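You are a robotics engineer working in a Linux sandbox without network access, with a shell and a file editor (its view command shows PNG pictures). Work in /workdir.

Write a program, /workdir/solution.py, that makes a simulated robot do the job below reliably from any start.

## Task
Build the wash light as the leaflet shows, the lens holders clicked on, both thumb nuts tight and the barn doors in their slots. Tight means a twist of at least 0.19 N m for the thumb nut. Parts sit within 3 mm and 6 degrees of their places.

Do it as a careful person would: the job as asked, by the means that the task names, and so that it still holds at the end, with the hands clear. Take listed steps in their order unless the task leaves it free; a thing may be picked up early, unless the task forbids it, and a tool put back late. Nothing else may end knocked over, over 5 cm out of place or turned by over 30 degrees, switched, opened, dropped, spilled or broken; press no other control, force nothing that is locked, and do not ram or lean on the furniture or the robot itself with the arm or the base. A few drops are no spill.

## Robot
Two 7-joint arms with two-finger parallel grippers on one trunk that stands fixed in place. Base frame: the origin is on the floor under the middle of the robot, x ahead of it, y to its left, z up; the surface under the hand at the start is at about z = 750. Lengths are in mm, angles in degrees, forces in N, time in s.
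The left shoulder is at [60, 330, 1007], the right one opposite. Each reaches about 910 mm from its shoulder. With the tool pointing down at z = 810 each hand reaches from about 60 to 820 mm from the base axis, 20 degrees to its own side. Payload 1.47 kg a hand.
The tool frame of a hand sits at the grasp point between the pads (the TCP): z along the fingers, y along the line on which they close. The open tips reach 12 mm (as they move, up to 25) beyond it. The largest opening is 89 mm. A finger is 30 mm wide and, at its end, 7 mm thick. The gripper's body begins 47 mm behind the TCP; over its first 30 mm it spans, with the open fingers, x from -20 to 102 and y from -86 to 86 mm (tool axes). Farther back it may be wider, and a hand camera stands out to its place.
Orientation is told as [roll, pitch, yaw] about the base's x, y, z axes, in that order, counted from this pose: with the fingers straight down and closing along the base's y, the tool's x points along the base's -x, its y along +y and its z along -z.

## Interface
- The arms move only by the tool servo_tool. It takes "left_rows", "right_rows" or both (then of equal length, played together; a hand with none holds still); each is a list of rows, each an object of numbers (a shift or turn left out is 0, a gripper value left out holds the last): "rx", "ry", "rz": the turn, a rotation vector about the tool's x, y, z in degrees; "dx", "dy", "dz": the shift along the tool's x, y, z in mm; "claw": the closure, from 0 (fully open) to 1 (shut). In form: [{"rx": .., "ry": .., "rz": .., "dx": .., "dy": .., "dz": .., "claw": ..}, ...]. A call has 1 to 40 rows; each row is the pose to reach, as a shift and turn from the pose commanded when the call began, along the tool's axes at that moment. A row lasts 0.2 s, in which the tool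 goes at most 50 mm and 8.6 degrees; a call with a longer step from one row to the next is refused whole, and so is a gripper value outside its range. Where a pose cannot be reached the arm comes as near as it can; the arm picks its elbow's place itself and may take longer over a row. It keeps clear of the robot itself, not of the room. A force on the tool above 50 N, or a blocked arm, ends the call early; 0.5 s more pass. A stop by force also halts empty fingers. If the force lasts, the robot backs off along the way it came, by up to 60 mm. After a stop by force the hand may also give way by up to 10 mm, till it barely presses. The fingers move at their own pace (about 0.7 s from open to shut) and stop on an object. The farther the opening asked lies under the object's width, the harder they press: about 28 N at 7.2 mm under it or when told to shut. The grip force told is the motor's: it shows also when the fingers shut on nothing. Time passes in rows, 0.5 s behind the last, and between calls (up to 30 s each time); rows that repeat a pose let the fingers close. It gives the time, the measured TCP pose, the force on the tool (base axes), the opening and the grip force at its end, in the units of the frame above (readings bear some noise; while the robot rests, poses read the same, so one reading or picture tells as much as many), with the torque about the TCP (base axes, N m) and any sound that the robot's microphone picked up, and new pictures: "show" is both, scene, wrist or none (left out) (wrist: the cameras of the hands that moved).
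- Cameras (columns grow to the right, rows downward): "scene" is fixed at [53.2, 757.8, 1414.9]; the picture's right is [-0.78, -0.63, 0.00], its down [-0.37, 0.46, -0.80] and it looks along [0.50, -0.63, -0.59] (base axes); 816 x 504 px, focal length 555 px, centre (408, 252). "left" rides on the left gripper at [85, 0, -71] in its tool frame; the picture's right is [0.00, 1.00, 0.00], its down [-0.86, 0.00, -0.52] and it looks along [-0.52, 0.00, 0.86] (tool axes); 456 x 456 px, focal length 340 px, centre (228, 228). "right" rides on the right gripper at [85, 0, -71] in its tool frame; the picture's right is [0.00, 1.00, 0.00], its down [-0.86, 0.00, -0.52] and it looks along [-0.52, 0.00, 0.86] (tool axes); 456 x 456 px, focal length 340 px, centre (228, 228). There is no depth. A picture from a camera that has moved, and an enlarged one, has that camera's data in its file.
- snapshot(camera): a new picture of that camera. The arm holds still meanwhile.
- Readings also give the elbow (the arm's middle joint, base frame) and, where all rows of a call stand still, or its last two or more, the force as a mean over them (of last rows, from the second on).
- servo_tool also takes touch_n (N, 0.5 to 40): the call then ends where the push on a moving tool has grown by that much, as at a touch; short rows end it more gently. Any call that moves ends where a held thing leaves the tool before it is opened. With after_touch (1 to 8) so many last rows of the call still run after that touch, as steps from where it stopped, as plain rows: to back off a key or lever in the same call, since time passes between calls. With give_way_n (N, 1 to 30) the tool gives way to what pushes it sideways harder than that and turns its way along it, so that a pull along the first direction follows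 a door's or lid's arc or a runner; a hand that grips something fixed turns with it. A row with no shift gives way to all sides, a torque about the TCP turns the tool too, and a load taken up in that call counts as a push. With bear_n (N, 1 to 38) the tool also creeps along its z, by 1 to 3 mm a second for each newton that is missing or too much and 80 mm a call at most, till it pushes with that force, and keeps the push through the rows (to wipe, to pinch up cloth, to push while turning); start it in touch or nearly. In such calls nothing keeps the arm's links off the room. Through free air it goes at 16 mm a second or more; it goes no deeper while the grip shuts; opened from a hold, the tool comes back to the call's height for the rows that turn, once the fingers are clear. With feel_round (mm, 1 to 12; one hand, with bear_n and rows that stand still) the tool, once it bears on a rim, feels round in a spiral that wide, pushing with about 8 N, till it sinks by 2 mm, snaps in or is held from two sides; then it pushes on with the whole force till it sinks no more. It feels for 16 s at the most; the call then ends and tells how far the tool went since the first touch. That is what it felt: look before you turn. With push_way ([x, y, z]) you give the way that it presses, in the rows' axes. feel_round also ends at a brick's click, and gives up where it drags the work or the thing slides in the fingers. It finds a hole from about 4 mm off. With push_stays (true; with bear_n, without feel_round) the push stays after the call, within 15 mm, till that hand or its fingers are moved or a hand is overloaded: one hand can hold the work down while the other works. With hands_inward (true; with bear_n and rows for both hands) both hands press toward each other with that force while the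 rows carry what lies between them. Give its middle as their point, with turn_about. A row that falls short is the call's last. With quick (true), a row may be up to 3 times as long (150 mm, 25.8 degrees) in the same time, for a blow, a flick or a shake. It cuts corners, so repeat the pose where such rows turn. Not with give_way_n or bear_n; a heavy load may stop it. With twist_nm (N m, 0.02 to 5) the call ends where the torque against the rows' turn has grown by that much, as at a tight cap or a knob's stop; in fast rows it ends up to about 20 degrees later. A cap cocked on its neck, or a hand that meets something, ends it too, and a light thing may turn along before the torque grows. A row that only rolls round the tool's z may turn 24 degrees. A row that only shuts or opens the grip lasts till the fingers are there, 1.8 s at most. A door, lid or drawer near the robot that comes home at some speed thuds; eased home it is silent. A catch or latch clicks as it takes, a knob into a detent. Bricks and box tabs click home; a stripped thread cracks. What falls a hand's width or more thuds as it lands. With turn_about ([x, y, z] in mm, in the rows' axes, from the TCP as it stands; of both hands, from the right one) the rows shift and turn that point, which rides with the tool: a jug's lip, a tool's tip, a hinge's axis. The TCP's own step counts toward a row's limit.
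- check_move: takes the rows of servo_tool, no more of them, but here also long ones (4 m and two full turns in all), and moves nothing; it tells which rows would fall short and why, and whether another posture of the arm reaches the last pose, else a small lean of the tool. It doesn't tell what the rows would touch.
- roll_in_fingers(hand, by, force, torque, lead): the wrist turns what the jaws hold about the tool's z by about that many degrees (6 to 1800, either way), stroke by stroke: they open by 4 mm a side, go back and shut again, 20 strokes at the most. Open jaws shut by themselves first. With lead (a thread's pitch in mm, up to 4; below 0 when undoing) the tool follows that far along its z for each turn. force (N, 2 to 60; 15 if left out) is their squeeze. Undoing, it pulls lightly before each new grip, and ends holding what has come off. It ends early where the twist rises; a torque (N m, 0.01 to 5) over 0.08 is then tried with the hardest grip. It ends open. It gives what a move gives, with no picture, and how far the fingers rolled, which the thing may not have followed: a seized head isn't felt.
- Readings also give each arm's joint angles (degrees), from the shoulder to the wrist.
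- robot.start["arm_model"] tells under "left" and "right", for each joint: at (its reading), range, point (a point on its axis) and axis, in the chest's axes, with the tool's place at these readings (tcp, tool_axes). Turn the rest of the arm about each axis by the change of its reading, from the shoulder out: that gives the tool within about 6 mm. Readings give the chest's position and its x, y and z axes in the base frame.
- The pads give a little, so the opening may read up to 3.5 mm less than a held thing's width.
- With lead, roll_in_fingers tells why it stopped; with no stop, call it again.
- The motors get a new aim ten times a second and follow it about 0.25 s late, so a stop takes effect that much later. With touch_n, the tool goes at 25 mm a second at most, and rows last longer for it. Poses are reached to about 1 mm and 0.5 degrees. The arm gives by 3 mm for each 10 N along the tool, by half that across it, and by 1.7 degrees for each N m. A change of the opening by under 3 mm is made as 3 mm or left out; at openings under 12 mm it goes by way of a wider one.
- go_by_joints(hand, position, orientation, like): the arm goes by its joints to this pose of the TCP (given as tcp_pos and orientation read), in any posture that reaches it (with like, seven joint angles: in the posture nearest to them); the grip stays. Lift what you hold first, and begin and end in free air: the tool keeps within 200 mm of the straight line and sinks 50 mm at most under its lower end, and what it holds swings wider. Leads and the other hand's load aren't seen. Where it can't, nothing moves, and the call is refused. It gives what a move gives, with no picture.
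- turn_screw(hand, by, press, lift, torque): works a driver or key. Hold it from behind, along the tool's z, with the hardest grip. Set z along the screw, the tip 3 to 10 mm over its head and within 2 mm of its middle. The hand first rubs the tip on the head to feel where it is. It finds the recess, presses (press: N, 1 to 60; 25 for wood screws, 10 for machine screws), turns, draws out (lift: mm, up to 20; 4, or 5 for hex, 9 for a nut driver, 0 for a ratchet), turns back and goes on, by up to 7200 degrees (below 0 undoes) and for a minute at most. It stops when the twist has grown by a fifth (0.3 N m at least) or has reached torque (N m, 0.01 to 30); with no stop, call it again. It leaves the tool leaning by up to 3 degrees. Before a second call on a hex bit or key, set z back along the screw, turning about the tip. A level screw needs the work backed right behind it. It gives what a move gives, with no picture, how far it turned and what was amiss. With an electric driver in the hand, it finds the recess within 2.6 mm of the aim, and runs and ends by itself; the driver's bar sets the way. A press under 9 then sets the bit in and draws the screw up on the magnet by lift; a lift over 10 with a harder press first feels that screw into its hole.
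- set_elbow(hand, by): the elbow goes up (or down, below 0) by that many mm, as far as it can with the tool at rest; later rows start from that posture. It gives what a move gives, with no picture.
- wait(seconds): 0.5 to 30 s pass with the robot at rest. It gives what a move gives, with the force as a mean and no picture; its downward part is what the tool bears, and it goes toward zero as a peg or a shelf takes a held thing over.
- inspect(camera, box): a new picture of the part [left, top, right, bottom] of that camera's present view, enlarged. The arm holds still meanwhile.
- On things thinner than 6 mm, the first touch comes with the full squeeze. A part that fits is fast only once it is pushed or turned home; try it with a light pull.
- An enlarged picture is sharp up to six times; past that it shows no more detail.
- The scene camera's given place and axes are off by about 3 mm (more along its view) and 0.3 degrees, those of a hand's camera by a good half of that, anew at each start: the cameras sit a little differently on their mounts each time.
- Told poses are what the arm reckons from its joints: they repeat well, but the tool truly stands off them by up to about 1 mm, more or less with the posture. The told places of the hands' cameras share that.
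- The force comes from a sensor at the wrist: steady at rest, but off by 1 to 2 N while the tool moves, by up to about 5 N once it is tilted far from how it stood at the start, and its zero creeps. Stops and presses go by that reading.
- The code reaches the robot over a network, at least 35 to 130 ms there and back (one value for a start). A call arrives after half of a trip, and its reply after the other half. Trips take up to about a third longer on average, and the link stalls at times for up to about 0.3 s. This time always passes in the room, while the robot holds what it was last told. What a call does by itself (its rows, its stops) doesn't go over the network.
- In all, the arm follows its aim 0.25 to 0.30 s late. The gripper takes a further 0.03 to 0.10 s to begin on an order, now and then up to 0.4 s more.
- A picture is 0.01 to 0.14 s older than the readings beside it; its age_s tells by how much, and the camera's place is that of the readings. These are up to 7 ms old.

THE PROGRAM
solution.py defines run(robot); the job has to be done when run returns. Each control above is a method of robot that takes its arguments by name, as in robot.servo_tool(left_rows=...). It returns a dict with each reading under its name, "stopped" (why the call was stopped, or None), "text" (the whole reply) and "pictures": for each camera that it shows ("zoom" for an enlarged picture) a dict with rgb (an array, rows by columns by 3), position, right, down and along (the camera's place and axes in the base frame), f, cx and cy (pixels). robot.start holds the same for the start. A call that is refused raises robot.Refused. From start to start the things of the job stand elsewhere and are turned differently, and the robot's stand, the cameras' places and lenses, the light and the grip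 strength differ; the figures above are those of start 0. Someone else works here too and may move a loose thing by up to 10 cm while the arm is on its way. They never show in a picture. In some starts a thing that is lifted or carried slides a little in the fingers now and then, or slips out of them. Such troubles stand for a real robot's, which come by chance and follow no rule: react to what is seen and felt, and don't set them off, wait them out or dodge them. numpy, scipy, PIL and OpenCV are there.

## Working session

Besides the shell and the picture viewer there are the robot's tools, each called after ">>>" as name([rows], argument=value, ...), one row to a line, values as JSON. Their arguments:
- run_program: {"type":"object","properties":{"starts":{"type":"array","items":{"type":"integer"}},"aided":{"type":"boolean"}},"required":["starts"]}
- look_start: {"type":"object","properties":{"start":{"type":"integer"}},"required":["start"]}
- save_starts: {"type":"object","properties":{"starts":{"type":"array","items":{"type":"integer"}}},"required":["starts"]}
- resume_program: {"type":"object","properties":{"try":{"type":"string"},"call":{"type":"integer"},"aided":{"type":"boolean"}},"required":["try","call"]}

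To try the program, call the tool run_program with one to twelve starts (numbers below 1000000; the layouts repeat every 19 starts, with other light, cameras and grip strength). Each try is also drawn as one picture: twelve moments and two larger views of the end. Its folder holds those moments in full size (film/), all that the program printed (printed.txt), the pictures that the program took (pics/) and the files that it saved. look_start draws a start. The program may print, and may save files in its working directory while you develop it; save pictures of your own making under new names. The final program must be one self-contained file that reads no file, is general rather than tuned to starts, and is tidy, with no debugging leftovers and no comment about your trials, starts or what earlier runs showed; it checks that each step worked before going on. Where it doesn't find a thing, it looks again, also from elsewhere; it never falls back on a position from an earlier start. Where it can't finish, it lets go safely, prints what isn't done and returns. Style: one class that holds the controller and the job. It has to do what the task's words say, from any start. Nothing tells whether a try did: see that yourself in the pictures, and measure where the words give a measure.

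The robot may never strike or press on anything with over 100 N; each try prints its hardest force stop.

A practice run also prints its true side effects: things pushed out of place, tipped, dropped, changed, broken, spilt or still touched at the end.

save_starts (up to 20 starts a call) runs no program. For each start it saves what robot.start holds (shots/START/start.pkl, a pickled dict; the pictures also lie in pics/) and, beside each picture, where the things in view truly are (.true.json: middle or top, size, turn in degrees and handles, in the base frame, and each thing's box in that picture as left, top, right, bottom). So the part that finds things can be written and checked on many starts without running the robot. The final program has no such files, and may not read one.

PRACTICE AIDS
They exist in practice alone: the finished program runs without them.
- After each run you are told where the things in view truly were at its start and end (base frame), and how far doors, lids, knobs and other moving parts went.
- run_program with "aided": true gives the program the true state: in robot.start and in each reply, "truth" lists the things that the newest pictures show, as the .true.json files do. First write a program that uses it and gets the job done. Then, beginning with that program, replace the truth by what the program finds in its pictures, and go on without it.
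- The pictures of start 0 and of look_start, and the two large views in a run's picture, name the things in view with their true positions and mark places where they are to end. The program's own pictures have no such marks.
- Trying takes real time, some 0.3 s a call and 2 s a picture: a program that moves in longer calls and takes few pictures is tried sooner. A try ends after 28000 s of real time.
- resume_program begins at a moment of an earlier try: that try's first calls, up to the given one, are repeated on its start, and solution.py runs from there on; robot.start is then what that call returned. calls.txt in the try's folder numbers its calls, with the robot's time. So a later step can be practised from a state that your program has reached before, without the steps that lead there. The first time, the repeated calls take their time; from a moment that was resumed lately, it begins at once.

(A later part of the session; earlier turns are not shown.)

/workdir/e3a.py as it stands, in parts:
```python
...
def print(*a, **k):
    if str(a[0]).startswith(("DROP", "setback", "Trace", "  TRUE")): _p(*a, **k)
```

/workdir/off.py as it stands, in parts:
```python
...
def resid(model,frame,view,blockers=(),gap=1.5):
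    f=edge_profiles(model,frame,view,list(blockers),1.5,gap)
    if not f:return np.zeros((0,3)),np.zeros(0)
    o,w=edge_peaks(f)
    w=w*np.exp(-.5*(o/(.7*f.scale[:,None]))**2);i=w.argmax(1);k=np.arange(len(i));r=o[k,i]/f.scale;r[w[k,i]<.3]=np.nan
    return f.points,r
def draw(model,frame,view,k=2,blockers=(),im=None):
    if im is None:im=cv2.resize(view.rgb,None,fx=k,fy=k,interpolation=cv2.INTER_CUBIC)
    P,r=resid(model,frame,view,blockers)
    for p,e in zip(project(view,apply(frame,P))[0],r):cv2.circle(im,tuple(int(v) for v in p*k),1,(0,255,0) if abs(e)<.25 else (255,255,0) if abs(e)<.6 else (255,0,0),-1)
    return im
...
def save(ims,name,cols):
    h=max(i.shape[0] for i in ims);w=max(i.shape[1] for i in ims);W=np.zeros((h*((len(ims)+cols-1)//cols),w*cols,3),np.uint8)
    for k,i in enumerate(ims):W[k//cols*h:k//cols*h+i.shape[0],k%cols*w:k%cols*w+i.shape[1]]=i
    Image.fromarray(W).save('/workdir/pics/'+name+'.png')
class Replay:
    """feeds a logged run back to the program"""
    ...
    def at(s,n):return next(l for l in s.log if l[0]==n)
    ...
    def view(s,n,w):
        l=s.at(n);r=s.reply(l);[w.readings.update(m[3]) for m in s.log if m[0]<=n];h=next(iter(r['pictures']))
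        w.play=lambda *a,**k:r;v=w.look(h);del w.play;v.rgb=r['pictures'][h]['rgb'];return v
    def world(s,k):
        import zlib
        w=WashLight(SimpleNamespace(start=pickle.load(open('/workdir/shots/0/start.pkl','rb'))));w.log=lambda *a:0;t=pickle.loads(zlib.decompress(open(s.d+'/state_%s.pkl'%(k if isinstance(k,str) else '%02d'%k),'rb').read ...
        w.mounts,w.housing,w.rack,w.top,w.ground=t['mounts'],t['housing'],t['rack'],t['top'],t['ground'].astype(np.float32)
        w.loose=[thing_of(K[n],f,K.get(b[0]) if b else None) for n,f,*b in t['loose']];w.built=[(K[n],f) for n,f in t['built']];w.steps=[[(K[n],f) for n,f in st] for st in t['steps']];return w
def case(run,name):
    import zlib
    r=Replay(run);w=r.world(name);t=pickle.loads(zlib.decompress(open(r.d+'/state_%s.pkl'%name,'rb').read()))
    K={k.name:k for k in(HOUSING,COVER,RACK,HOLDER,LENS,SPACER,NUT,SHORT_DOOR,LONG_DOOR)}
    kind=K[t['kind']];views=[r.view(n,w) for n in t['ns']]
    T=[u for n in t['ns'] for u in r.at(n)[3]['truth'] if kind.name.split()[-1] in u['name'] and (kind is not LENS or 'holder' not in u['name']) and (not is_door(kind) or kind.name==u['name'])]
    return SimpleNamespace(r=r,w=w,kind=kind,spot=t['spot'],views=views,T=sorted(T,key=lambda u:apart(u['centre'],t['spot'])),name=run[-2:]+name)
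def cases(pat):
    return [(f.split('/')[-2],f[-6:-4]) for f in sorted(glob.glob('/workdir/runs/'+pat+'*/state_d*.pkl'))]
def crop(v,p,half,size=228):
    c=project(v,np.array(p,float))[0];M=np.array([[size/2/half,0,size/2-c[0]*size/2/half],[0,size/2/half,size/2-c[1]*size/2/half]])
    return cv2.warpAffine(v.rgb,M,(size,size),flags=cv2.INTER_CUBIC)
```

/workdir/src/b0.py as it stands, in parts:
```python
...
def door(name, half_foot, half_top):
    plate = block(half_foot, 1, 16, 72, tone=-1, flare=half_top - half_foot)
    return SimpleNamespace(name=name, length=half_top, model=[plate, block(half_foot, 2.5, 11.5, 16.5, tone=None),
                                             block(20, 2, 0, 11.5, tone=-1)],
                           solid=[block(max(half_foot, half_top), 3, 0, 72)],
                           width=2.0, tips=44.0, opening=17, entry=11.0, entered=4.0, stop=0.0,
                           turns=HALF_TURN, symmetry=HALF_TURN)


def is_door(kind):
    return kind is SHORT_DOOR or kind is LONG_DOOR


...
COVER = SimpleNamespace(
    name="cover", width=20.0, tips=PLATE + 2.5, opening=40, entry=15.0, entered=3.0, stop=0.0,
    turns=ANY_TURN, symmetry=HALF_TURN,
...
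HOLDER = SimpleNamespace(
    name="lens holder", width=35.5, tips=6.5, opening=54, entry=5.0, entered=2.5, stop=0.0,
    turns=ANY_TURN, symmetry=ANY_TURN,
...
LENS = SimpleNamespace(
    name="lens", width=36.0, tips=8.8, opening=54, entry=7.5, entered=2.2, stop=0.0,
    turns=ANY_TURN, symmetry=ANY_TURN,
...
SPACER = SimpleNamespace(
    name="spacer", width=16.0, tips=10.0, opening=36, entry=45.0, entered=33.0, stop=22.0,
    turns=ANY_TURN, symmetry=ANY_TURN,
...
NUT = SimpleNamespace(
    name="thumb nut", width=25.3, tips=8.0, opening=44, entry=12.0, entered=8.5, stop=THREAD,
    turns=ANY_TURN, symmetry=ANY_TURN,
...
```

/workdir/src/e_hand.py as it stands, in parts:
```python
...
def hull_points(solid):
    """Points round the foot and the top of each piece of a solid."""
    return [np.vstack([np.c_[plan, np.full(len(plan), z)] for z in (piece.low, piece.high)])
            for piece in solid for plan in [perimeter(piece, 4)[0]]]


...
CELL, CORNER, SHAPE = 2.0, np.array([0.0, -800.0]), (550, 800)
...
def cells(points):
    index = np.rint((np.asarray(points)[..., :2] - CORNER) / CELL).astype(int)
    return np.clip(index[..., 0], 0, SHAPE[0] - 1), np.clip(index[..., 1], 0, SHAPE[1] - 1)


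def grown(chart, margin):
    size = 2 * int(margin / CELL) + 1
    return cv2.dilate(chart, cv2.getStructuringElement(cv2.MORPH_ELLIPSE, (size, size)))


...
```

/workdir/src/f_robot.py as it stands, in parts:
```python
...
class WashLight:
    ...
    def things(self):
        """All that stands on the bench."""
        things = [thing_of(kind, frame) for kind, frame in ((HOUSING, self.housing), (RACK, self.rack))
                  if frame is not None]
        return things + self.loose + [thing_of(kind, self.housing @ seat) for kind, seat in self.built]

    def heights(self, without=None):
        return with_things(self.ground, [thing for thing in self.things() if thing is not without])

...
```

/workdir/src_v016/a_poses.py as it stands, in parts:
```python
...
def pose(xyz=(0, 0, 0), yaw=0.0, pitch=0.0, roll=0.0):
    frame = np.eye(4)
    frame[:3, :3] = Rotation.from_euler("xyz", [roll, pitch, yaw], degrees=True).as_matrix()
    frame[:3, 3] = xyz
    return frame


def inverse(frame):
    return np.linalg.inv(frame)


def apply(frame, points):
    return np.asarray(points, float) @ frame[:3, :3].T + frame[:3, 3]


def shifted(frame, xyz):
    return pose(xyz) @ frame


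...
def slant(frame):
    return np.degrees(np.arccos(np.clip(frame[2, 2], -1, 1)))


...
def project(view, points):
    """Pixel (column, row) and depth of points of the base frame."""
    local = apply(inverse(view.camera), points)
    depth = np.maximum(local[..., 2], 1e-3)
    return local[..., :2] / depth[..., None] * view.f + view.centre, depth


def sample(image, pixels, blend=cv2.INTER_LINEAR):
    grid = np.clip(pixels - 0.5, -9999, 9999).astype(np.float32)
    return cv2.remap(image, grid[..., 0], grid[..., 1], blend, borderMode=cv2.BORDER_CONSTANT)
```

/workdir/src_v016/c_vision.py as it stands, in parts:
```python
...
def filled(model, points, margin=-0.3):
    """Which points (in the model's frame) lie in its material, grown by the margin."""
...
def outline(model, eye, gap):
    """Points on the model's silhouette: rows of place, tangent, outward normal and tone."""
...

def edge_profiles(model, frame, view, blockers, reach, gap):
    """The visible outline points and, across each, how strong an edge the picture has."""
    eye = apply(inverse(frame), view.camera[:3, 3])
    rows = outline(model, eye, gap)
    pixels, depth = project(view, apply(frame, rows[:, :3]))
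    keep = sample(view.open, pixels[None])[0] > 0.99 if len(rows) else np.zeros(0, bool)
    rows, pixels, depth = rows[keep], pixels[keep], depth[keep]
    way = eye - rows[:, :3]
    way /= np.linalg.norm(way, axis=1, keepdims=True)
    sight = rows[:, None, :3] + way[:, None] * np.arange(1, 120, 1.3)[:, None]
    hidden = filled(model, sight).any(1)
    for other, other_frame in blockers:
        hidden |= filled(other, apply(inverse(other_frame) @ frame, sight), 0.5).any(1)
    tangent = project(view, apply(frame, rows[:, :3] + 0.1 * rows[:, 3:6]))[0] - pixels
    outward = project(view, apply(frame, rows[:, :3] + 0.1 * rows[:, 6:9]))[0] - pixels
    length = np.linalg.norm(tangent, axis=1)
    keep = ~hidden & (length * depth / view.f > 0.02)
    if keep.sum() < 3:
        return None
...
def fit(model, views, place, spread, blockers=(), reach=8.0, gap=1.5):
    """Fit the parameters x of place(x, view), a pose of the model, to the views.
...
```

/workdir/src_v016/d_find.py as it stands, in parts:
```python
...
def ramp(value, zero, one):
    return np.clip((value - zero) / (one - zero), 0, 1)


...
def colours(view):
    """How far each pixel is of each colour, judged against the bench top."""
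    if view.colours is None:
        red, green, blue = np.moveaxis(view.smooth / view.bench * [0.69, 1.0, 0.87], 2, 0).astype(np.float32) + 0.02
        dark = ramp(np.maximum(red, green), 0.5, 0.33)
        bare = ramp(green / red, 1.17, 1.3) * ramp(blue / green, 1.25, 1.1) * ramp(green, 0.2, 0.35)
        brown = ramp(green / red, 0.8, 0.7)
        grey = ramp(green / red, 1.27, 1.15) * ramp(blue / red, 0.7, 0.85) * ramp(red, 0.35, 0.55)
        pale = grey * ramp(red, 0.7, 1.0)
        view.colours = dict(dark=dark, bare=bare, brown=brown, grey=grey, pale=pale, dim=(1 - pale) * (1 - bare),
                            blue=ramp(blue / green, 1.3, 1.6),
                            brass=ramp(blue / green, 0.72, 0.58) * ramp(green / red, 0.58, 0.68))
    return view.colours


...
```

View /workdir/pics/h3.png

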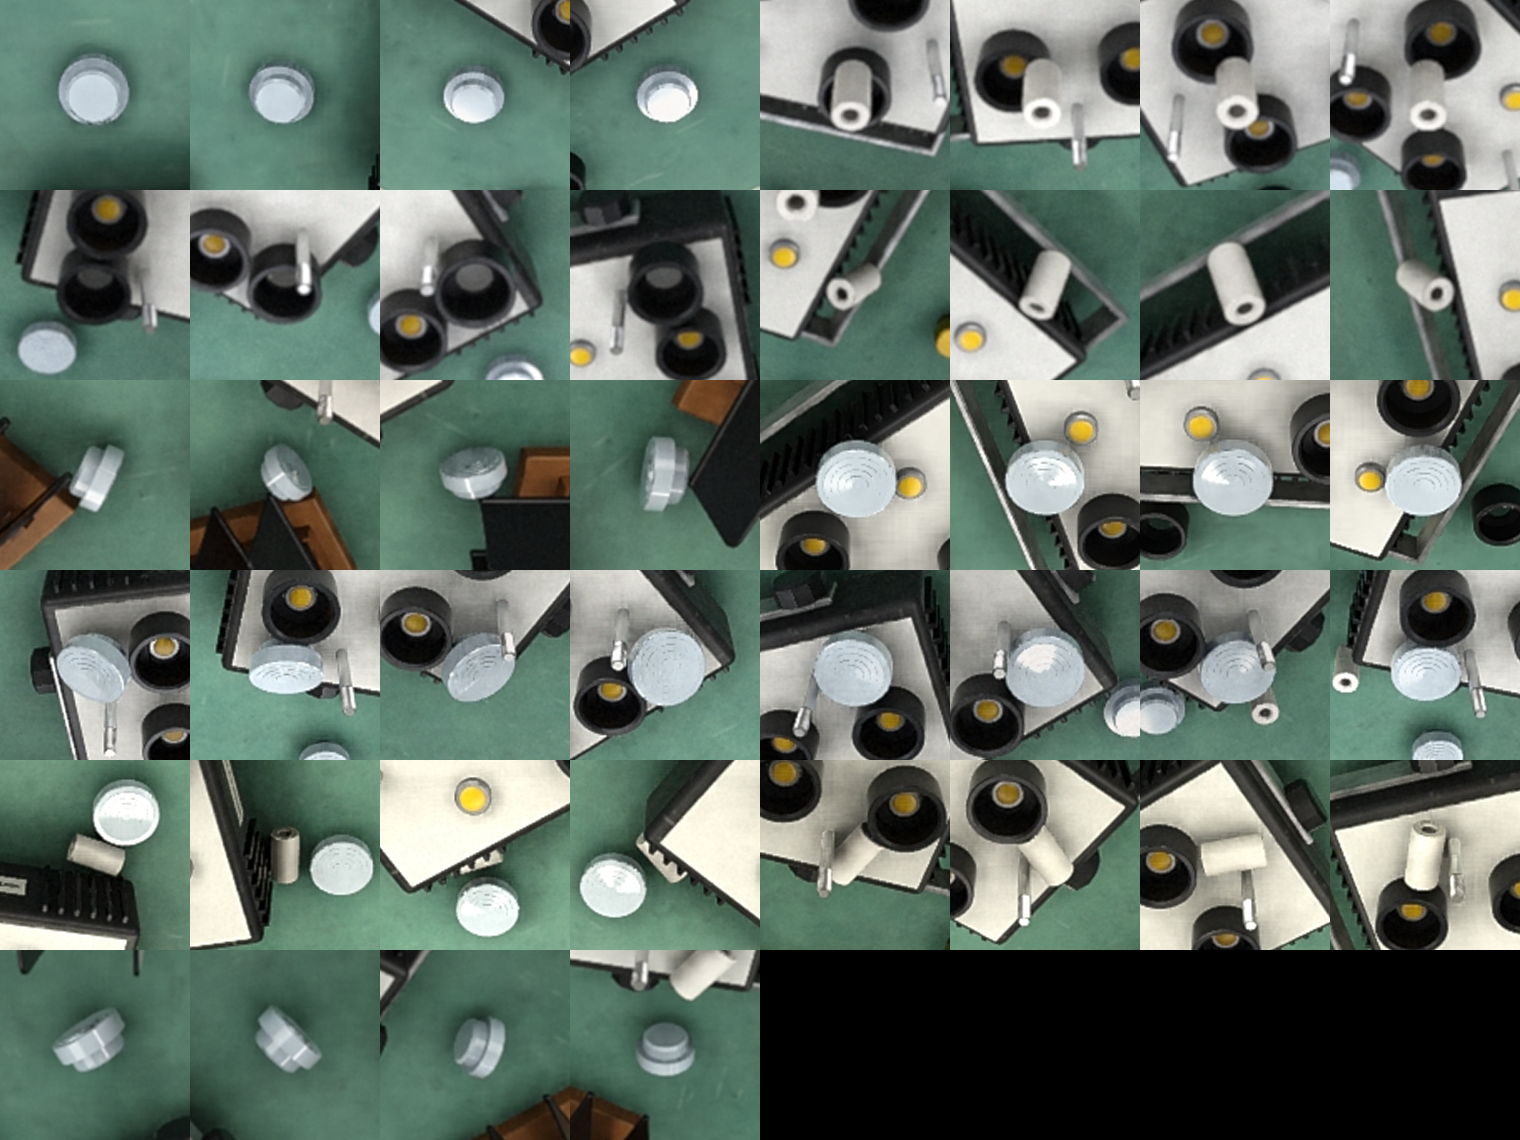

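```bash
cd /workdir && cat > t12.py <<'E'
from off import *
ims=[]
for run,n in cases('018'):
    c=case(run,n)
    p=c.T[0]['centre'] if c.T and is_door(c.kind) else c.spot-[0,0,50]
    print(c.name,c.kind.name,c.T[:1])
    ims+=[crop(v,p,140,190) for v in (c.views[0],c.views[len(c.views)//2])]
save(ims,'h3',8)
E
python3 t12.py | cut -c1-130
```

```text
20d0 thumb nut [{'name': 'thumb nut', 'centre': [538.0, -121.0, 760.0], 'yaw': 89.0, 'tilt': 0}]
20d1 thumb nut []
20d2 long barn door [{'name': 'long barn door', 'centre': [530.0, -192.0, 802.0], 'yaw': -92.0, 'tilt': 25}]
20d3 short barn door [{'name': 'short barn door', 'centre': [335.0, -127.0, 762.0], 'yaw': -37.0, 'tilt': 74}]
20d4 long barn door [{'name': 'long barn door', 'centre': [611.0, -238.0, 761.0], 'yaw': -83.0, 'tilt': 106}]
20d5 short barn door [{'name': 'short barn door', 'centre': [594.0, -22.0, 752.0], 'yaw': -47.0, 'tilt': 92}]
23d0 thumb nut []
23d1 thumb nut []
23d2 short barn door [{'name': 'short barn door', 'centre': [595.0, -7.0, 752.0], 'yaw': -152.0, 'tilt': 92}]
23d3 long barn door [{'name': 'long barn door', 'centre': [582.0, 31.0, 753.0], 'yaw': -140.0, 'tilt': 88}]
23d4 short barn door [{'name': 'short barn door', 'centre': [582.0, -26.0, 757.0], 'yaw': -74.0, 'tilt': 92}]
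23d5 long barn door [{'name': 'long barn door', 'centre': [484.0, 261.0, 804.0], 'yaw': -144.0, 'tilt': 146}]
26d0 thumb nut []
26d1 thumb nut []
26d2 long barn door [{'name': 'long barn door', 'centre': [566.0, 38.0, 752.0], 'yaw': -177.0, 'tilt': 92}]
26d3 long barn door [{'name': 'long barn door', 'centre': [701.0, 2.0, 752.0], 'yaw': -74.0, 'tilt': 92}]
26d4 short barn door [{'name': 'short barn door', 'centre': [544.0, -42.0, 752.0], 'yaw': -79.0, 'tilt': 92}]
26d5 short barn door [{'name': 'short barn door', 'centre': [614.0, -129.0, 777.0], 'yaw': -66.0, 'tilt': 90}]
29d0 thumb nut []
29d1 thumb nut []
29d2 long barn door [{'name': 'long barn door', 'centre': [599.0, -56.0, 760.0], 'yaw': 46.0, 'tilt': 104}]
29d3 long barn door [{'name': 'long barn door', 'centre': [674.0, -199.0, 786.0], 'yaw': -59.0, 'tilt': 0}]
29d4 short barn door [{'name': 'short barn door', 'centre': [463.0, 80.0, 849.0], 'yaw': -152.0, 'tilt': 83}]
29d5 short barn door [{'name': 'short barn door', 'centre': [508.0, -220.0, 765.0], 'yaw': -149.0, 'tilt': 67}]
```

View /workdir/pics/h3.png

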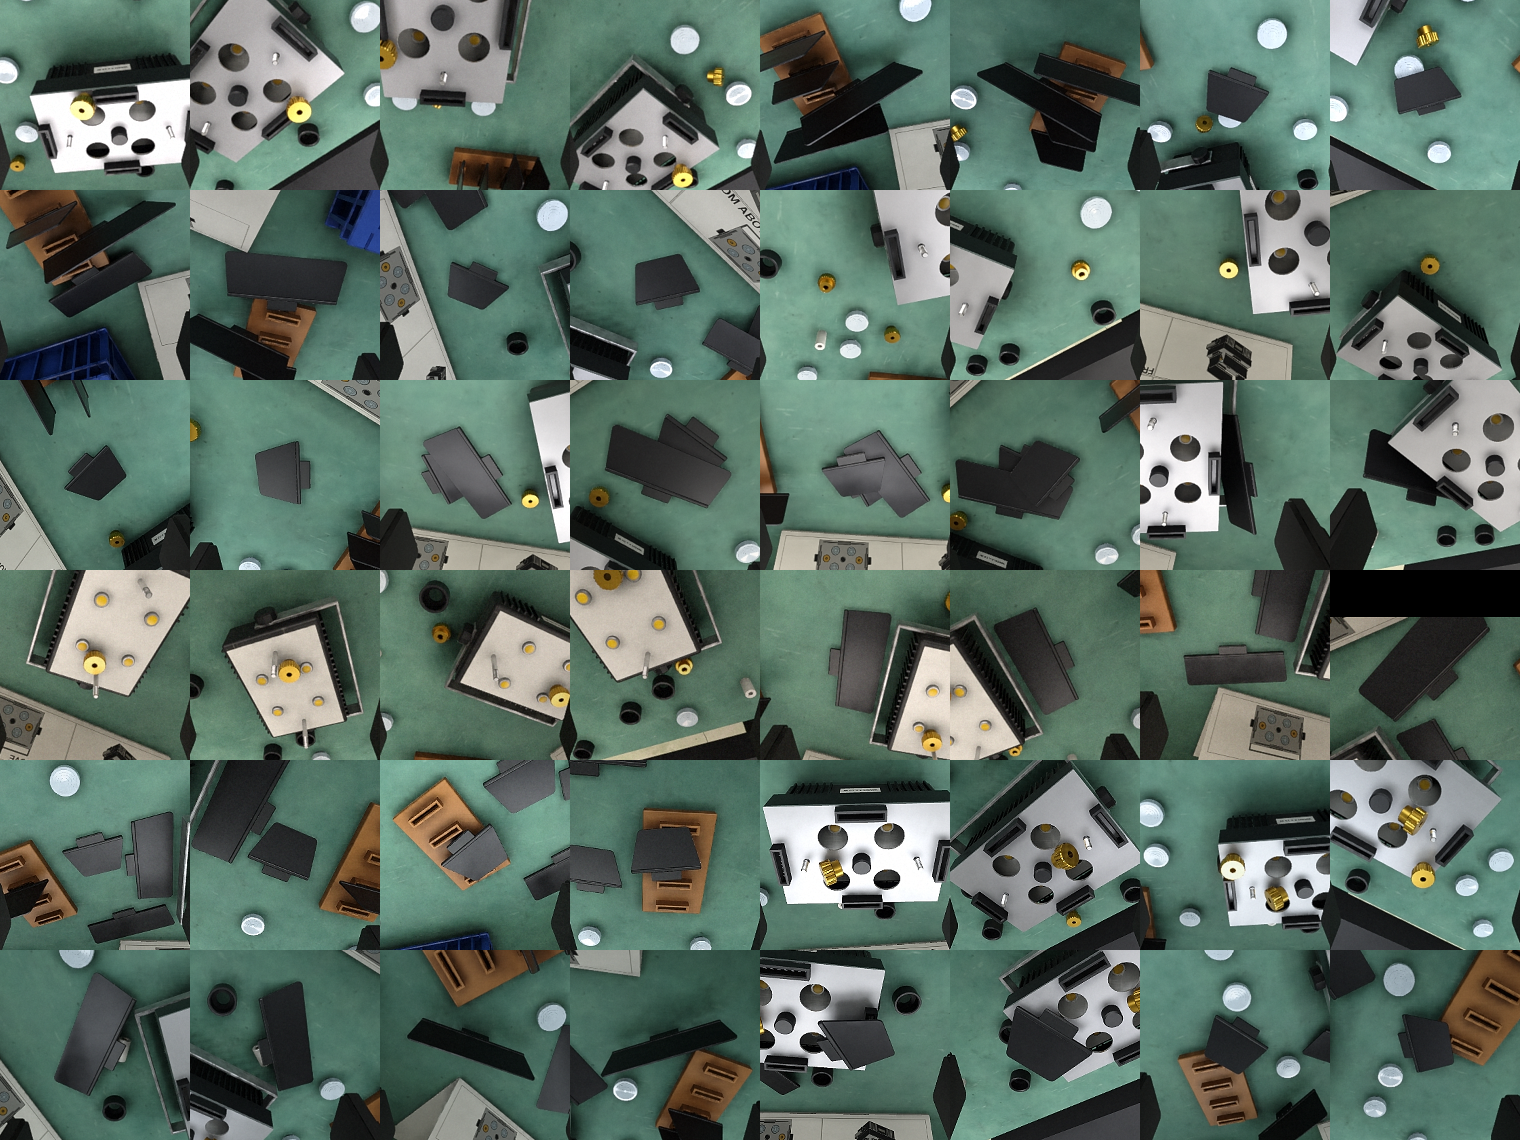

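```bash
cd /workdir && python3 - <<'E'
def sub(f,a,b):
    s=open(f).read(); assert s.count(a)==1,(f,a,s.count(a)); open(f,'w').write(s.replace(a,b))
sub('src/c_vision.py','''def edge_profiles(''','''def sight_lines(points, eye):
    """Points along the way from each of these points toward the eye."""
    way = (eye - points) / np.linalg.norm(eye - points, axis=1, keepdims=True)
    return points[:, None] + way[:, None] * np.arange(1, 120, 1.3)[:, None]


def edge_profiles(''')
sub('src/c_vision.py','''    way = eye - rows[:, :3]
    way /= np.linalg.norm(way, axis=1, keepdims=True)
    sight = rows[:, None, :3] + way[:, None] * np.arange(1, 120, 1.3)[:, None]
''','''    sight = sight_lines(rows[:, :3], eye)
''')
sub('src/d_find.py','''                            blue=ramp''','''                            black=np.maximum(dark, grey * ramp(red, 1.2, 0.95)), any=1 - bare,
                            blue=ramp''')
sub('src/b0.py','return SimpleNamespace(name=name, length','return SimpleNamespace(name=name, colour="black", length')
sub('src/b0.py','name="cover", ','name="cover", colour="any", ')
sub('src/b0.py','name="lens holder", ','name="lens holder", colour="black", ')
sub('src/b0.py','name="lens", ','name="lens", colour="grey", ')
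sub('src/b0.py','name="spacer", ','name="spacer", colour="grey", ')
sub('src/b0.py','name="thumb nut", ','name="thumb nut", colour="brass", ')
E
cat > src/e_locate.py <<'E'


# ---------------------------------------------------------------- finding a part that lies any way up

def middle_of(kind):
    return np.array([0, 0, kind.solid[0].high / 2])


def turned(frame, kind, x):
    """A part's frame, shifted by three numbers and turned about its middle by three more."""
    middle = pose(middle_of(kind))
    return shifted(frame, x[:3]) @ middle @ pose((0, 0, 0), x[5], x[4], x[3]) @ inverse(middle)


def outline_table(kind, count=400, samples=48):
    """Directions all round a part and its outline as seen from each: places about its middle, tangents."""
    z = np.linspace(-1, 1, count)
    angle = 2.39996 * np.arange(count)
    ways, table = np.c_[np.sqrt(1 - z * z)[:, None] * np.c_[np.cos(angle), np.sin(angle)], z], []
    for eye in middle_of(kind) + 320 * ways:
        rows = outline(kind.model, eye, 1.5 + kind.solid[0].a / 15)
        rows = rows[~filled(kind.model, sight_lines(rows[:, :3], eye)).any(1)]
        table.append(rows[np.linspace(0, len(rows) - 1, samples).astype(int), :6] - np.r_[middle_of(kind), 0, 0, 0])
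    return ways.astype(np.float32), np.array(table, np.float32)


def clues(view, kind, things, heights):
    """What a picture tells of a part: where it has its colour, its edges, and how deep it sees."""
    known = np.zeros(view.open.shape, np.uint8)
    for points in (apply(thing.frame, points) for thing in things for points in hull_points(thing.kind.solid)):
        pixels, depth = project(view, points)
        if depth.min() > 20:
            cv2.fillConvexPoly(known, cv2.convexHull(np.rint(pixels).astype(np.int32)), 1)
    colour = colours(view)[kind.colour]
    slope = sum(unit * cv2.Sobel(view.smooth, cv2.CV_32F, *order) / 8 for unit, order in ((1, (1, 0)), (1j, (0, 1))))
    edge = np.sum(slope ** 2, 2)
    contrast = np.sqrt(abs(edge)) / (2.5 + 0.03 * np.linalg.norm(view.smooth, axis=2))
    edge *= ramp(contrast, 0.3, 1.5) / (abs(edge) + 1e-6)
    maps = np.dstack([colour * (1 - 0.75 * known) - 1.5 * (1 - colour), edge.real, edge.imag]) * view.open[..., None]
    eye, hidden = view.camera[:3, 3], heights.copy()
    row, column = (eye[:2] - CORNER) / CELL
    for share in np.arange(0.01, 0.5, 0.01):
        warp = np.array([[1 - share, 0, share * column], [0, 1 - share, share * row]])
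        ahead = cv2.warpAffine(heights, warp, SHAPE[::-1], flags=cv2.INTER_NEAREST | cv2.WARP_INVERSE_MAP)
        hidden = np.maximum(hidden, (ahead - share * eye[2]) / (1 - share))
    return SimpleNamespace(view=view, maps=maps.astype(np.float32), hidden=hidden - 4)


def likeness(table, turns, middles, all_clues, blur):
    """How well a part with these turns (matrices) and middles would agree with the pictures."""
    ways, outlines = table
    turns, middles = turns.astype(np.float32), middles.astype(np.float32)[:, None]
    scores = np.zeros(len(turns))
    for clue in all_clues:
        maps = cv2.GaussianBlur(clue.maps, (0, 0), blur)
        rows = outlines[np.argmax(((clue.view.camera[:3, 3] - middles) @ turns)[:, 0] @ ways.T, 1)]
        places, tangents = rows[..., :3] @ turns.transpose(0, 2, 1), rows[..., 3:] @ turns.transpose(0, 2, 1)
        points = middles + places
        pixels, centres = project(clue.view, points)[0], project(clue.view, middles)[0]
        along = (project(clue.view, points + tangents)[0] - pixels) @ [1, 1j]
        along = along ** 2 / (abs(along) ** 2 + 0.1)
        edges = sample(maps, pixels)
        merit = -(1 + blur / 2) * (edges[..., 1] * along.real + edges[..., 2] * along.imag)
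        merit += sum(sample(maps[..., 0], centres + share * (pixels - centres)) for share in (0.5, 0.85)) / 2
        scores += np.mean(merit * (points[..., 2] > clue.hidden[cells(points)]), 1)
    return scores / len(all_clues)


def first_guesses(kind, all_clues, heights, spot, half, rng, count=24000):
    """Turns and middles for a part: at rest on something, and where the pictures have its colour."""
    size = np.hypot(kind.solid[0].a, middle_of(kind)[2])
    middles = np.c_[spot[:2] + rng.uniform(-1, 1, (25 * count, 2)) * half, rng.uniform(0, 1, 25 * count)]
    under = heights[cells(middles)], grown(heights, size)[cells(middles)]
    middles[:, 2] = under[0] + middles[:, 2] * np.minimum(under[1] - under[0] + size, 2.5 * size)
    votes = sum(sample(clue.maps[..., 0], project(clue.view, middles.reshape(25, -1, 3))[0]).ravel()
                * (middles[:, 2] > clue.hidden[cells(middles)]) for clue in all_clues)
    chance = np.clip(votes - 0.2, 1e-4, None) ** 2
    middles = middles[rng.choice(len(middles), count, p=chance / chance.sum())]
    middles[:, :2] += rng.normal(0, 1.5, (count, 2))
    tilts = np.where(rng.random(count) < 0.6, rng.choice([0, 180, 90, 90, 90, 90], count), rng.uniform(0, 180, count))
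    turns = Rotation.from_euler("xz", np.c_[tilts, rng.uniform(0, 360, count)], degrees=True).as_matrix()
    points = np.vstack(hull_points(kind.solid))
    points = (points[::1 + len(points) // 40] - middle_of(kind)) @ turns.transpose(0, 2, 1)
    resting = np.max(heights[cells(middles[:, None] + 0.85 * points)] - points[..., 2], 1)
    middles[:, 2] = np.where(abs(resting - middles[:, 2]) < 0.8 * size, resting, middles[:, 2])
    return turns, middles


def locate(kind, views, things, heights, spot, half):
    """The frame in which a part agrees best with the pictures, and how sure that is (0 to 1)."""
    rng, table = np.random.default_rng(0), outline_table(kind)
    all_clues = [clues(view, kind, things, heights) for view in views]
    turns, middles = first_guesses(kind, all_clues, heights, spot, half, rng)
    size = np.hypot(kind.solid[0].a, middle_of(kind)[2])
    scores = likeness(table, turns, middles, all_clues, 1.5 + size / 20)
    for kept, step in ((300, 1), (200, 0.8), (120, 0.6), (80, 0.45), (50, 0.3), (30, 0.2), (20, 0.15), (12, 0.1)):
        best, brood = np.argsort(-scores)[:kept], 4000 // kept
        changes = rng.normal(0, step, (kept, brood, 6)) * rng.uniform(0, 1, (kept, brood, 1))
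        changes[:, :3] = 0
        swings = Rotation.from_rotvec(0.4 * changes[..., 3:].reshape(-1, 3)).as_matrix().reshape(kept, brood, 3, 3)
        swings[:, 1], swings[:, 2] = np.diag([1, -1, -1]), np.diag([-1, 1, -1])
        turns, middles = turns[best, None] @ swings, middles[best, None] + (2 + size / 8) * changes[..., :3]
        scores = likeness(table, turns.reshape(-1, 3, 3), middles.reshape(-1, 3), all_clues,
                          0.7 + step * (0.8 + size / 20)).reshape(kept, brood)
        best = np.arange(kept), scores.argmax(1)
        turns, middles, scores = turns[best], middles[best], scores[best]
    frame = pose(middles[scores.argmax()])
    frame[:3, :3] = turns[scores.argmax()]
    blockers = [(thing.kind.solid[:1], thing.frame) for thing in things]
    fits = [fit(kind.model, views, lambda x, _: turned(frame @ pose(roll=flip) @ pose(-middle_of(kind)), kind, x),
                (1.5, 1.5, 1.5, 4, 4, 4), blockers, reach=6.0) for flip in (0, 180)]
    print("  locate", round(scores.max(), 2), [(round(f.support, 2), f.count) for f in fits])  #DEV
    found = max(fits, key=lambda found: found.support)
    return found.frame, found.support * ramp(scores.max(), 0.1, 0.4)
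E
cat > t13.py <<'E'
from off import *
import sys
from multiprocessing import Pool
def one(a):
    c=case(*a);t=time.time()
    import io,contextlib
    with contextlib.redirect_stdout(io.StringIO()) as o:
        f,s=locate(c.kind,c.views,c.w.things(),c.w.heights(),c.spot,130)
    m=apply(f,middle_of(c.kind));T=sorted(c.T,key=lambda u:np.linalg.norm(u['centre']-m))[:1]
    txt='%s %s %.0fs %s sure %.2f mid %s tilt %.0f'%(c.name,c.kind.name[:10],time.time()-t,o.getvalue().strip()[7:],s,m.round(),slant(f))+(' | err %s tilt %d'%((T[0]['centre']-m).round(1),T[0]['tilt']) if T else '')
    half=45 if c.kind.solid[0].a<30 else 110
    ims=[]
    for v in (c.views[0],c.views[len(c.views)//2]):
        v.rgb=draw(c.kind.model,f,v,k=1,im=v.rgb.copy()) if False else v.rgb
        im=crop(v,m,half,190);cc=project(v,m)[0];P,r=resid(c.kind.model,f,v,gap=2.5)
        for p in project(v,apply(f,P))[0]:cv2.circle(im,tuple(int(x) for x in (p-cc)*95/half+95),1,(255,0,0),-1)
        ims.append(im)
    return txt,ims
if __name__=='__main__':
    L=[a for p in sys.argv[1].split(',') for a in cases(p) if len(sys.argv)<3 or a[0][-2:]+a[1] in sys.argv[2:]]
    R=Pool(4).map(one,L,1)
    for t,_ in R:print(t)
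    save([i for _,ims in R for i in ims],'h4',8)
E
nproc; OMP_NUM_THREADS=1 OPENBLAS_NUM_THREADS=1 python3 t13.py 019
```

```text
2
21d0 lens 7s 1.88 [(0.64, 460), (0.6, 283)] sure 0.64 mid [493.  24. 758.] tilt 170 | err [1.7 0.1 0.1] tilt 180
21d1 spacer 7s 1.53 [(0.4, 145), (0.38, 155)] sure 0.40 mid [499.  21. 765.] tilt 132 | err [133.3  68.3  75.5] tilt 0
21d2 lens holde 6s 0.9 [(0.67, 313), (0.66, 308)] sure 0.67 mid [597.  -5. 815.] tilt 179 | err [-0.1  0.   0.7] tilt 0
21d3 spacer 5s 1.28 [(0.94, 311), (0.92, 268)] sure 0.94 mid [692.  28. 801.] tilt 37 | err [-0.2  0.4 -0.3] tilt 36
21d4 lens 4s 2.13 [(0.84, 368), (0.6, 446)] sure 0.84 mid [469.  66. 760.] tilt 1 | err [ 0.1  0.7 -1.5] tilt 0
25d0 lens 8s 1.14 [(0.87, 441), (0.43, 234)] sure 0.87 mid [ 606. -125.  768.] tilt 98 | err [-0.7 -0.9 -0.1] tilt 96
25d1 spacer 8s 1.91 [(1.0, 405), (1.0, 355)] sure 1.00 mid [672. 218. 766.] tilt 0 | err [-0.5 -0.3 -0.7] tilt 0
25d2 lens holde 7s 1.87 [(0.91, 449), (0.91, 449)] sure 0.91 mid [567. 147. 760.] tilt 179 | err [-0.8 -0.3 -0.4] tilt 0
25d3 spacer 3s 1.92 [(0.99, 400), (0.99, 353)] sure 0.99 mid [672. 218. 765.] tilt 180 | err [-0.3 -0.2 -0.4] tilt 0
25d4 lens 4s 1.18 [(0.92, 436), (0.69, 499)] sure 0.92 mid [611.  71. 816.] tilt 1 | err [-0.8 -0.3 -1.7] tilt 0
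28d0 lens 7s 1.05 [(0.83, 388), (0.52, 325)] sure 0.83 mid [467. -47. 820.] tilt 27 | err [-0.3 -0.2 -0.9] tilt 27
28d1 spacer 7s 1.55 [(0.95, 330), (0.95, 282)] sure 0.95 mid [449. 124. 765.] tilt 0 | err [ 0.6  0.2 -0.1] tilt 0
28d2 lens holde 7s 1.89 [(0.89, 439), (0.88, 438)] sure 0.89 mid [518. 177. 759.] tilt 179 | err [ 0.5 -0.1  0.7] tilt 0
28d3 spacer 3s 1.73 [(0.91, 359), (0.9, 309)] sure 0.91 mid [ 444. -107.  765.] tilt 0 | err [0.2 0.3 0.4] tilt 0
28d4 lens 6s 1.73 [(0.73, 477), (0.75, 295)] sure 0.75 mid [393. -66. 752.] tilt 2 | err [ 0.  -0.4  6. ] tilt 180
31d1 spacer 6s 1.09 [(0.35, 127), (0.34, 129)] sure 0.35 mid [331.  59. 752.] tilt 90 | err [142.   47.7   5.6] tilt 90
31d2 lens holde 5s 1.9 [(0.96, 477), (0.96, 477)] sure 0.96 mid [441. 191. 760.] tilt 179 | err [-0.   0.3  0.2] tilt 0
31d3 spacer 6s 0.9 [(0.82, 282), (0.82, 260)] sure 0.82 mid [561. -16. 814.] tilt 89 | err [-0.  -0.5  0.1] tilt 90
31d4 lens 3s 1.44 [(0.81, 493), (0.55, 304)] sure 0.81 mid [ 573. -113.  768.] tilt 90 | err [-0.8  2.   0.2] tilt 90
```

View /workdir/pics/h4.png

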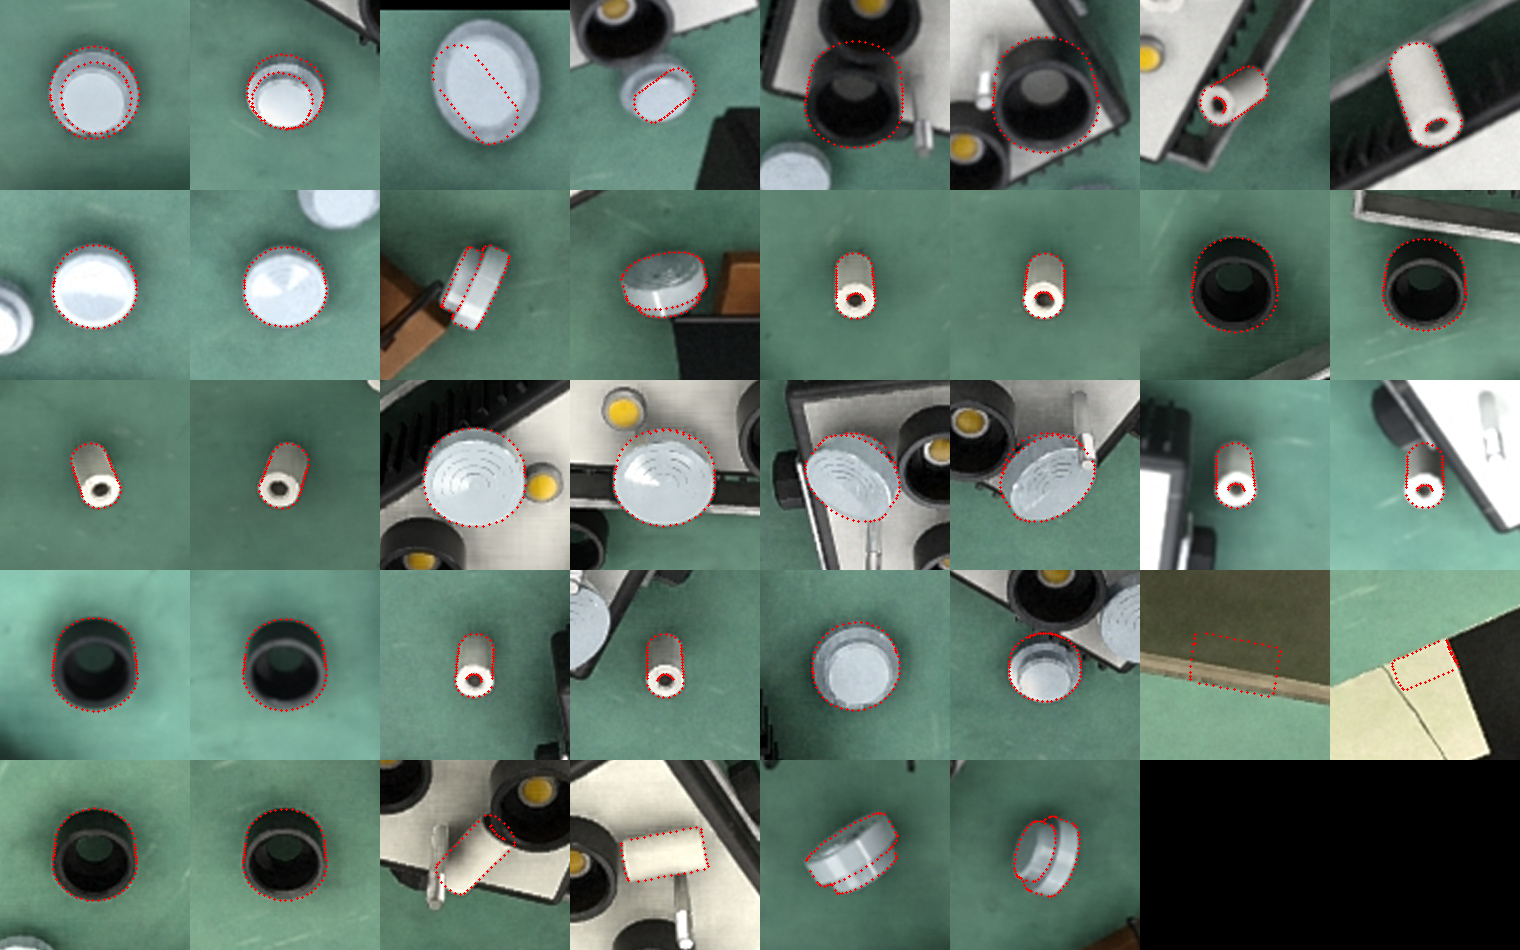

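```bash
cd /workdir && cp pics/h4.png pics/h5.png; sed -i 's/Pool(4)/Pool(2)/' t13.py; OMP_NUM_THREADS=1 OPENBLAS_NUM_THREADS=1 python3 t13.py 018
```

```text
20d0 thumb nut 3s 0.9 [(0.8, 300), (0.39, 181)] sure 0.80 mid [356.  20. 844.] tilt 15 | err [ 181.7 -141.3  -84.3] tilt 0
20d1 thumb nut 3s 1.25 [(0.47, 172), (0.52, 235)] sure 0.52 mid [396. -85. 761.] tilt 161
20d2 long barn  3s 1.39 [(0.58, 818), (0.3, 299)] sure 0.58 mid [ 531. -191.  800.] tilt 24 | err [-0.6 -0.8  2.3] tilt 25
20d3 short barn 3s 1.32 [(0.78, 887), (0.36, 373)] sure 0.78 mid [ 336. -126.  760.] tilt 72 | err [-0.9 -0.6  1.7] tilt 74
20d4 long barn  3s 1.43 [(0.77, 755), (0.2, 244)] sure 0.77 mid [ 612. -236.  761.] tilt 106 | err [-0.8 -1.5  0.5] tilt 106
20d5 short barn 3s 1.41 [(0.55, 636), (0.35, 338)] sure 0.55 mid [678. -78. 782.] tilt 30 | err [-83.7  55.6 -29.9] tilt 92
23d0 thumb nut 3s 1.73 [(0.91, 479), (0.83, 362)] sure 0.91 mid [361.  33. 760.] tilt 180
23d1 thumb nut 3s 1.5 [(0.9, 311), (0.55, 224)] sure 0.90 mid [600. 118. 760.] tilt 1
23d2 short barn 3s 1.55 [(0.77, 850), (0.34, 386)] sure 0.77 mid [595.  -5. 752.] tilt 92 | err [ 0.3 -1.7  0.3] tilt 92
23d3 long barn  3s 1.45 [(0.59, 805), (0.16, 214)] sure 0.59 mid [582.  31. 753.] tilt 88 | err [-0.2 -0.2  0.3] tilt 88
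23d4 short barn 3s 1.14 [(0.36, 371), (0.14, 153)] sure 0.36 mid [585. -24. 756.] tilt 97 | err [-3.3 -2.2  0.8] tilt 92
23d5 long barn  3s 0.74 [(0.25, 290), (0.2, 136)] sure 0.25 mid [475. 272. 789.] tilt 21 | err [  9.1 -10.9  14.7] tilt 146
26d0 thumb nut 3s 1.13 [(0.87, 385), (0.48, 241)] sure 0.87 mid [614. 156. 816.] tilt 1
26d1 thumb nut 3s 1.46 [(0.82, 388), (0.68, 263)] sure 0.82 mid [451. 138. 760.] tilt 178
26d2 long barn  3s 1.37 [(0.82, 966), (0.24, 291)] sure 0.82 mid [567.  39. 751.] tilt 92 | err [-0.5 -0.9  0.7] tilt 92
26d3 long barn  3s 1.41 [(0.77, 930), (0.24, 341)] sure 0.77 mid [701.   2. 752.] tilt 91 | err [0.2 0.  0.2] tilt 92
26d4 short barn 3s 1.5 [(0.7, 777), (0.33, 378)] sure 0.70 mid [544. -42. 752.] tilt 92 | err [ 0.4 -0.5 -0.5] tilt 92
26d5 short barn 3s 1.58 [(0.76, 873), (0.36, 398)] sure 0.76 mid [544. -42. 752.] tilt 91 | err [ 0.4 -0.4  0. ] tilt 92
29d0 thumb nut 3s 0.49 [(0.49, 155), (0.51, 181)] sure 0.51 mid [458. -25. 842.] tilt 158
29d1 thumb nut 3s 0.83 [(0.8, 312), (0.49, 192)] sure 0.80 mid [456. -26. 845.] tilt 67
29d2 long barn  3s 1.5 [(0.81, 876), (0.23, 312)] sure 0.81 mid [599. -56. 759.] tilt 105 | err [ 0.4 -0.5  0.8] tilt 104
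29d3 long barn  3s 1.59 [(0.62, 948), (0.28, 309)] sure 0.62 mid [ 675. -199.  782.] tilt 1 | err [-0.8  0.1  3.9] tilt 0
29d4 short barn 3s 0.82 [(0.23, 194), (0.23, 166)] sure 0.23 mid [580. -43. 780.] tilt 142 | err [-117.3  123.    69. ] tilt 83
29d5 short barn 3s 1.39 [(0.65, 732), (0.35, 340)] sure 0.65 mid [ 508. -220.  764.] tilt 66 | err [ 0.2 -0.   1.4] tilt 67
```

```bash
cd /workdir && cat > t14.py <<'E'
from off import *
ims=[]
c=case('019_start31','d4');ims+=[crop(v,(572,-111,768),28,380) for v in c.views[:4]]
c=case('019_start25','d0');ims+=[crop(v,(605,-126,768),30,380) for v in (c.views[0],c.views[3])]
r=Replay('016_start34');w=r.world(1)
for n in sorted(r.pic):
    l=r.at(n)
    if 45<n<75:
        v=r.view(n,w);T=[t for t in l[3]['truth'] if t['name']=='lens holder' and t['centre'][2]<770]
        T=sorted(T,key=lambda t:np.linalg.norm(t['centre']-v.camera[:3,3]))[:1]
        if T and np.linalg.norm(T[0]['centre']-v.camera[:3,3])<200 and len(ims)<8:
            v.rgb=(255*(v.rgb/255)**.5).astype(np.uint8);ims.append(crop(v,T[0]['centre'],70,380));print(n,T,v.camera[:3,3]-T[0]['centre'])
save(ims,'h3',4)
E
python3 t14.py
```

```text
49 [{'name': 'lens holder', 'centre': [507.0, 473.0, 760.0], 'yaw': 95.0, 'tilt': 0}] [-23.26  82.95 157.55]
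51 [{'name': 'lens holder', 'centre': [507.0, 473.0, 760.0], 'yaw': 95.0, 'tilt': 0}] [-22.    82.96  91.95]
```

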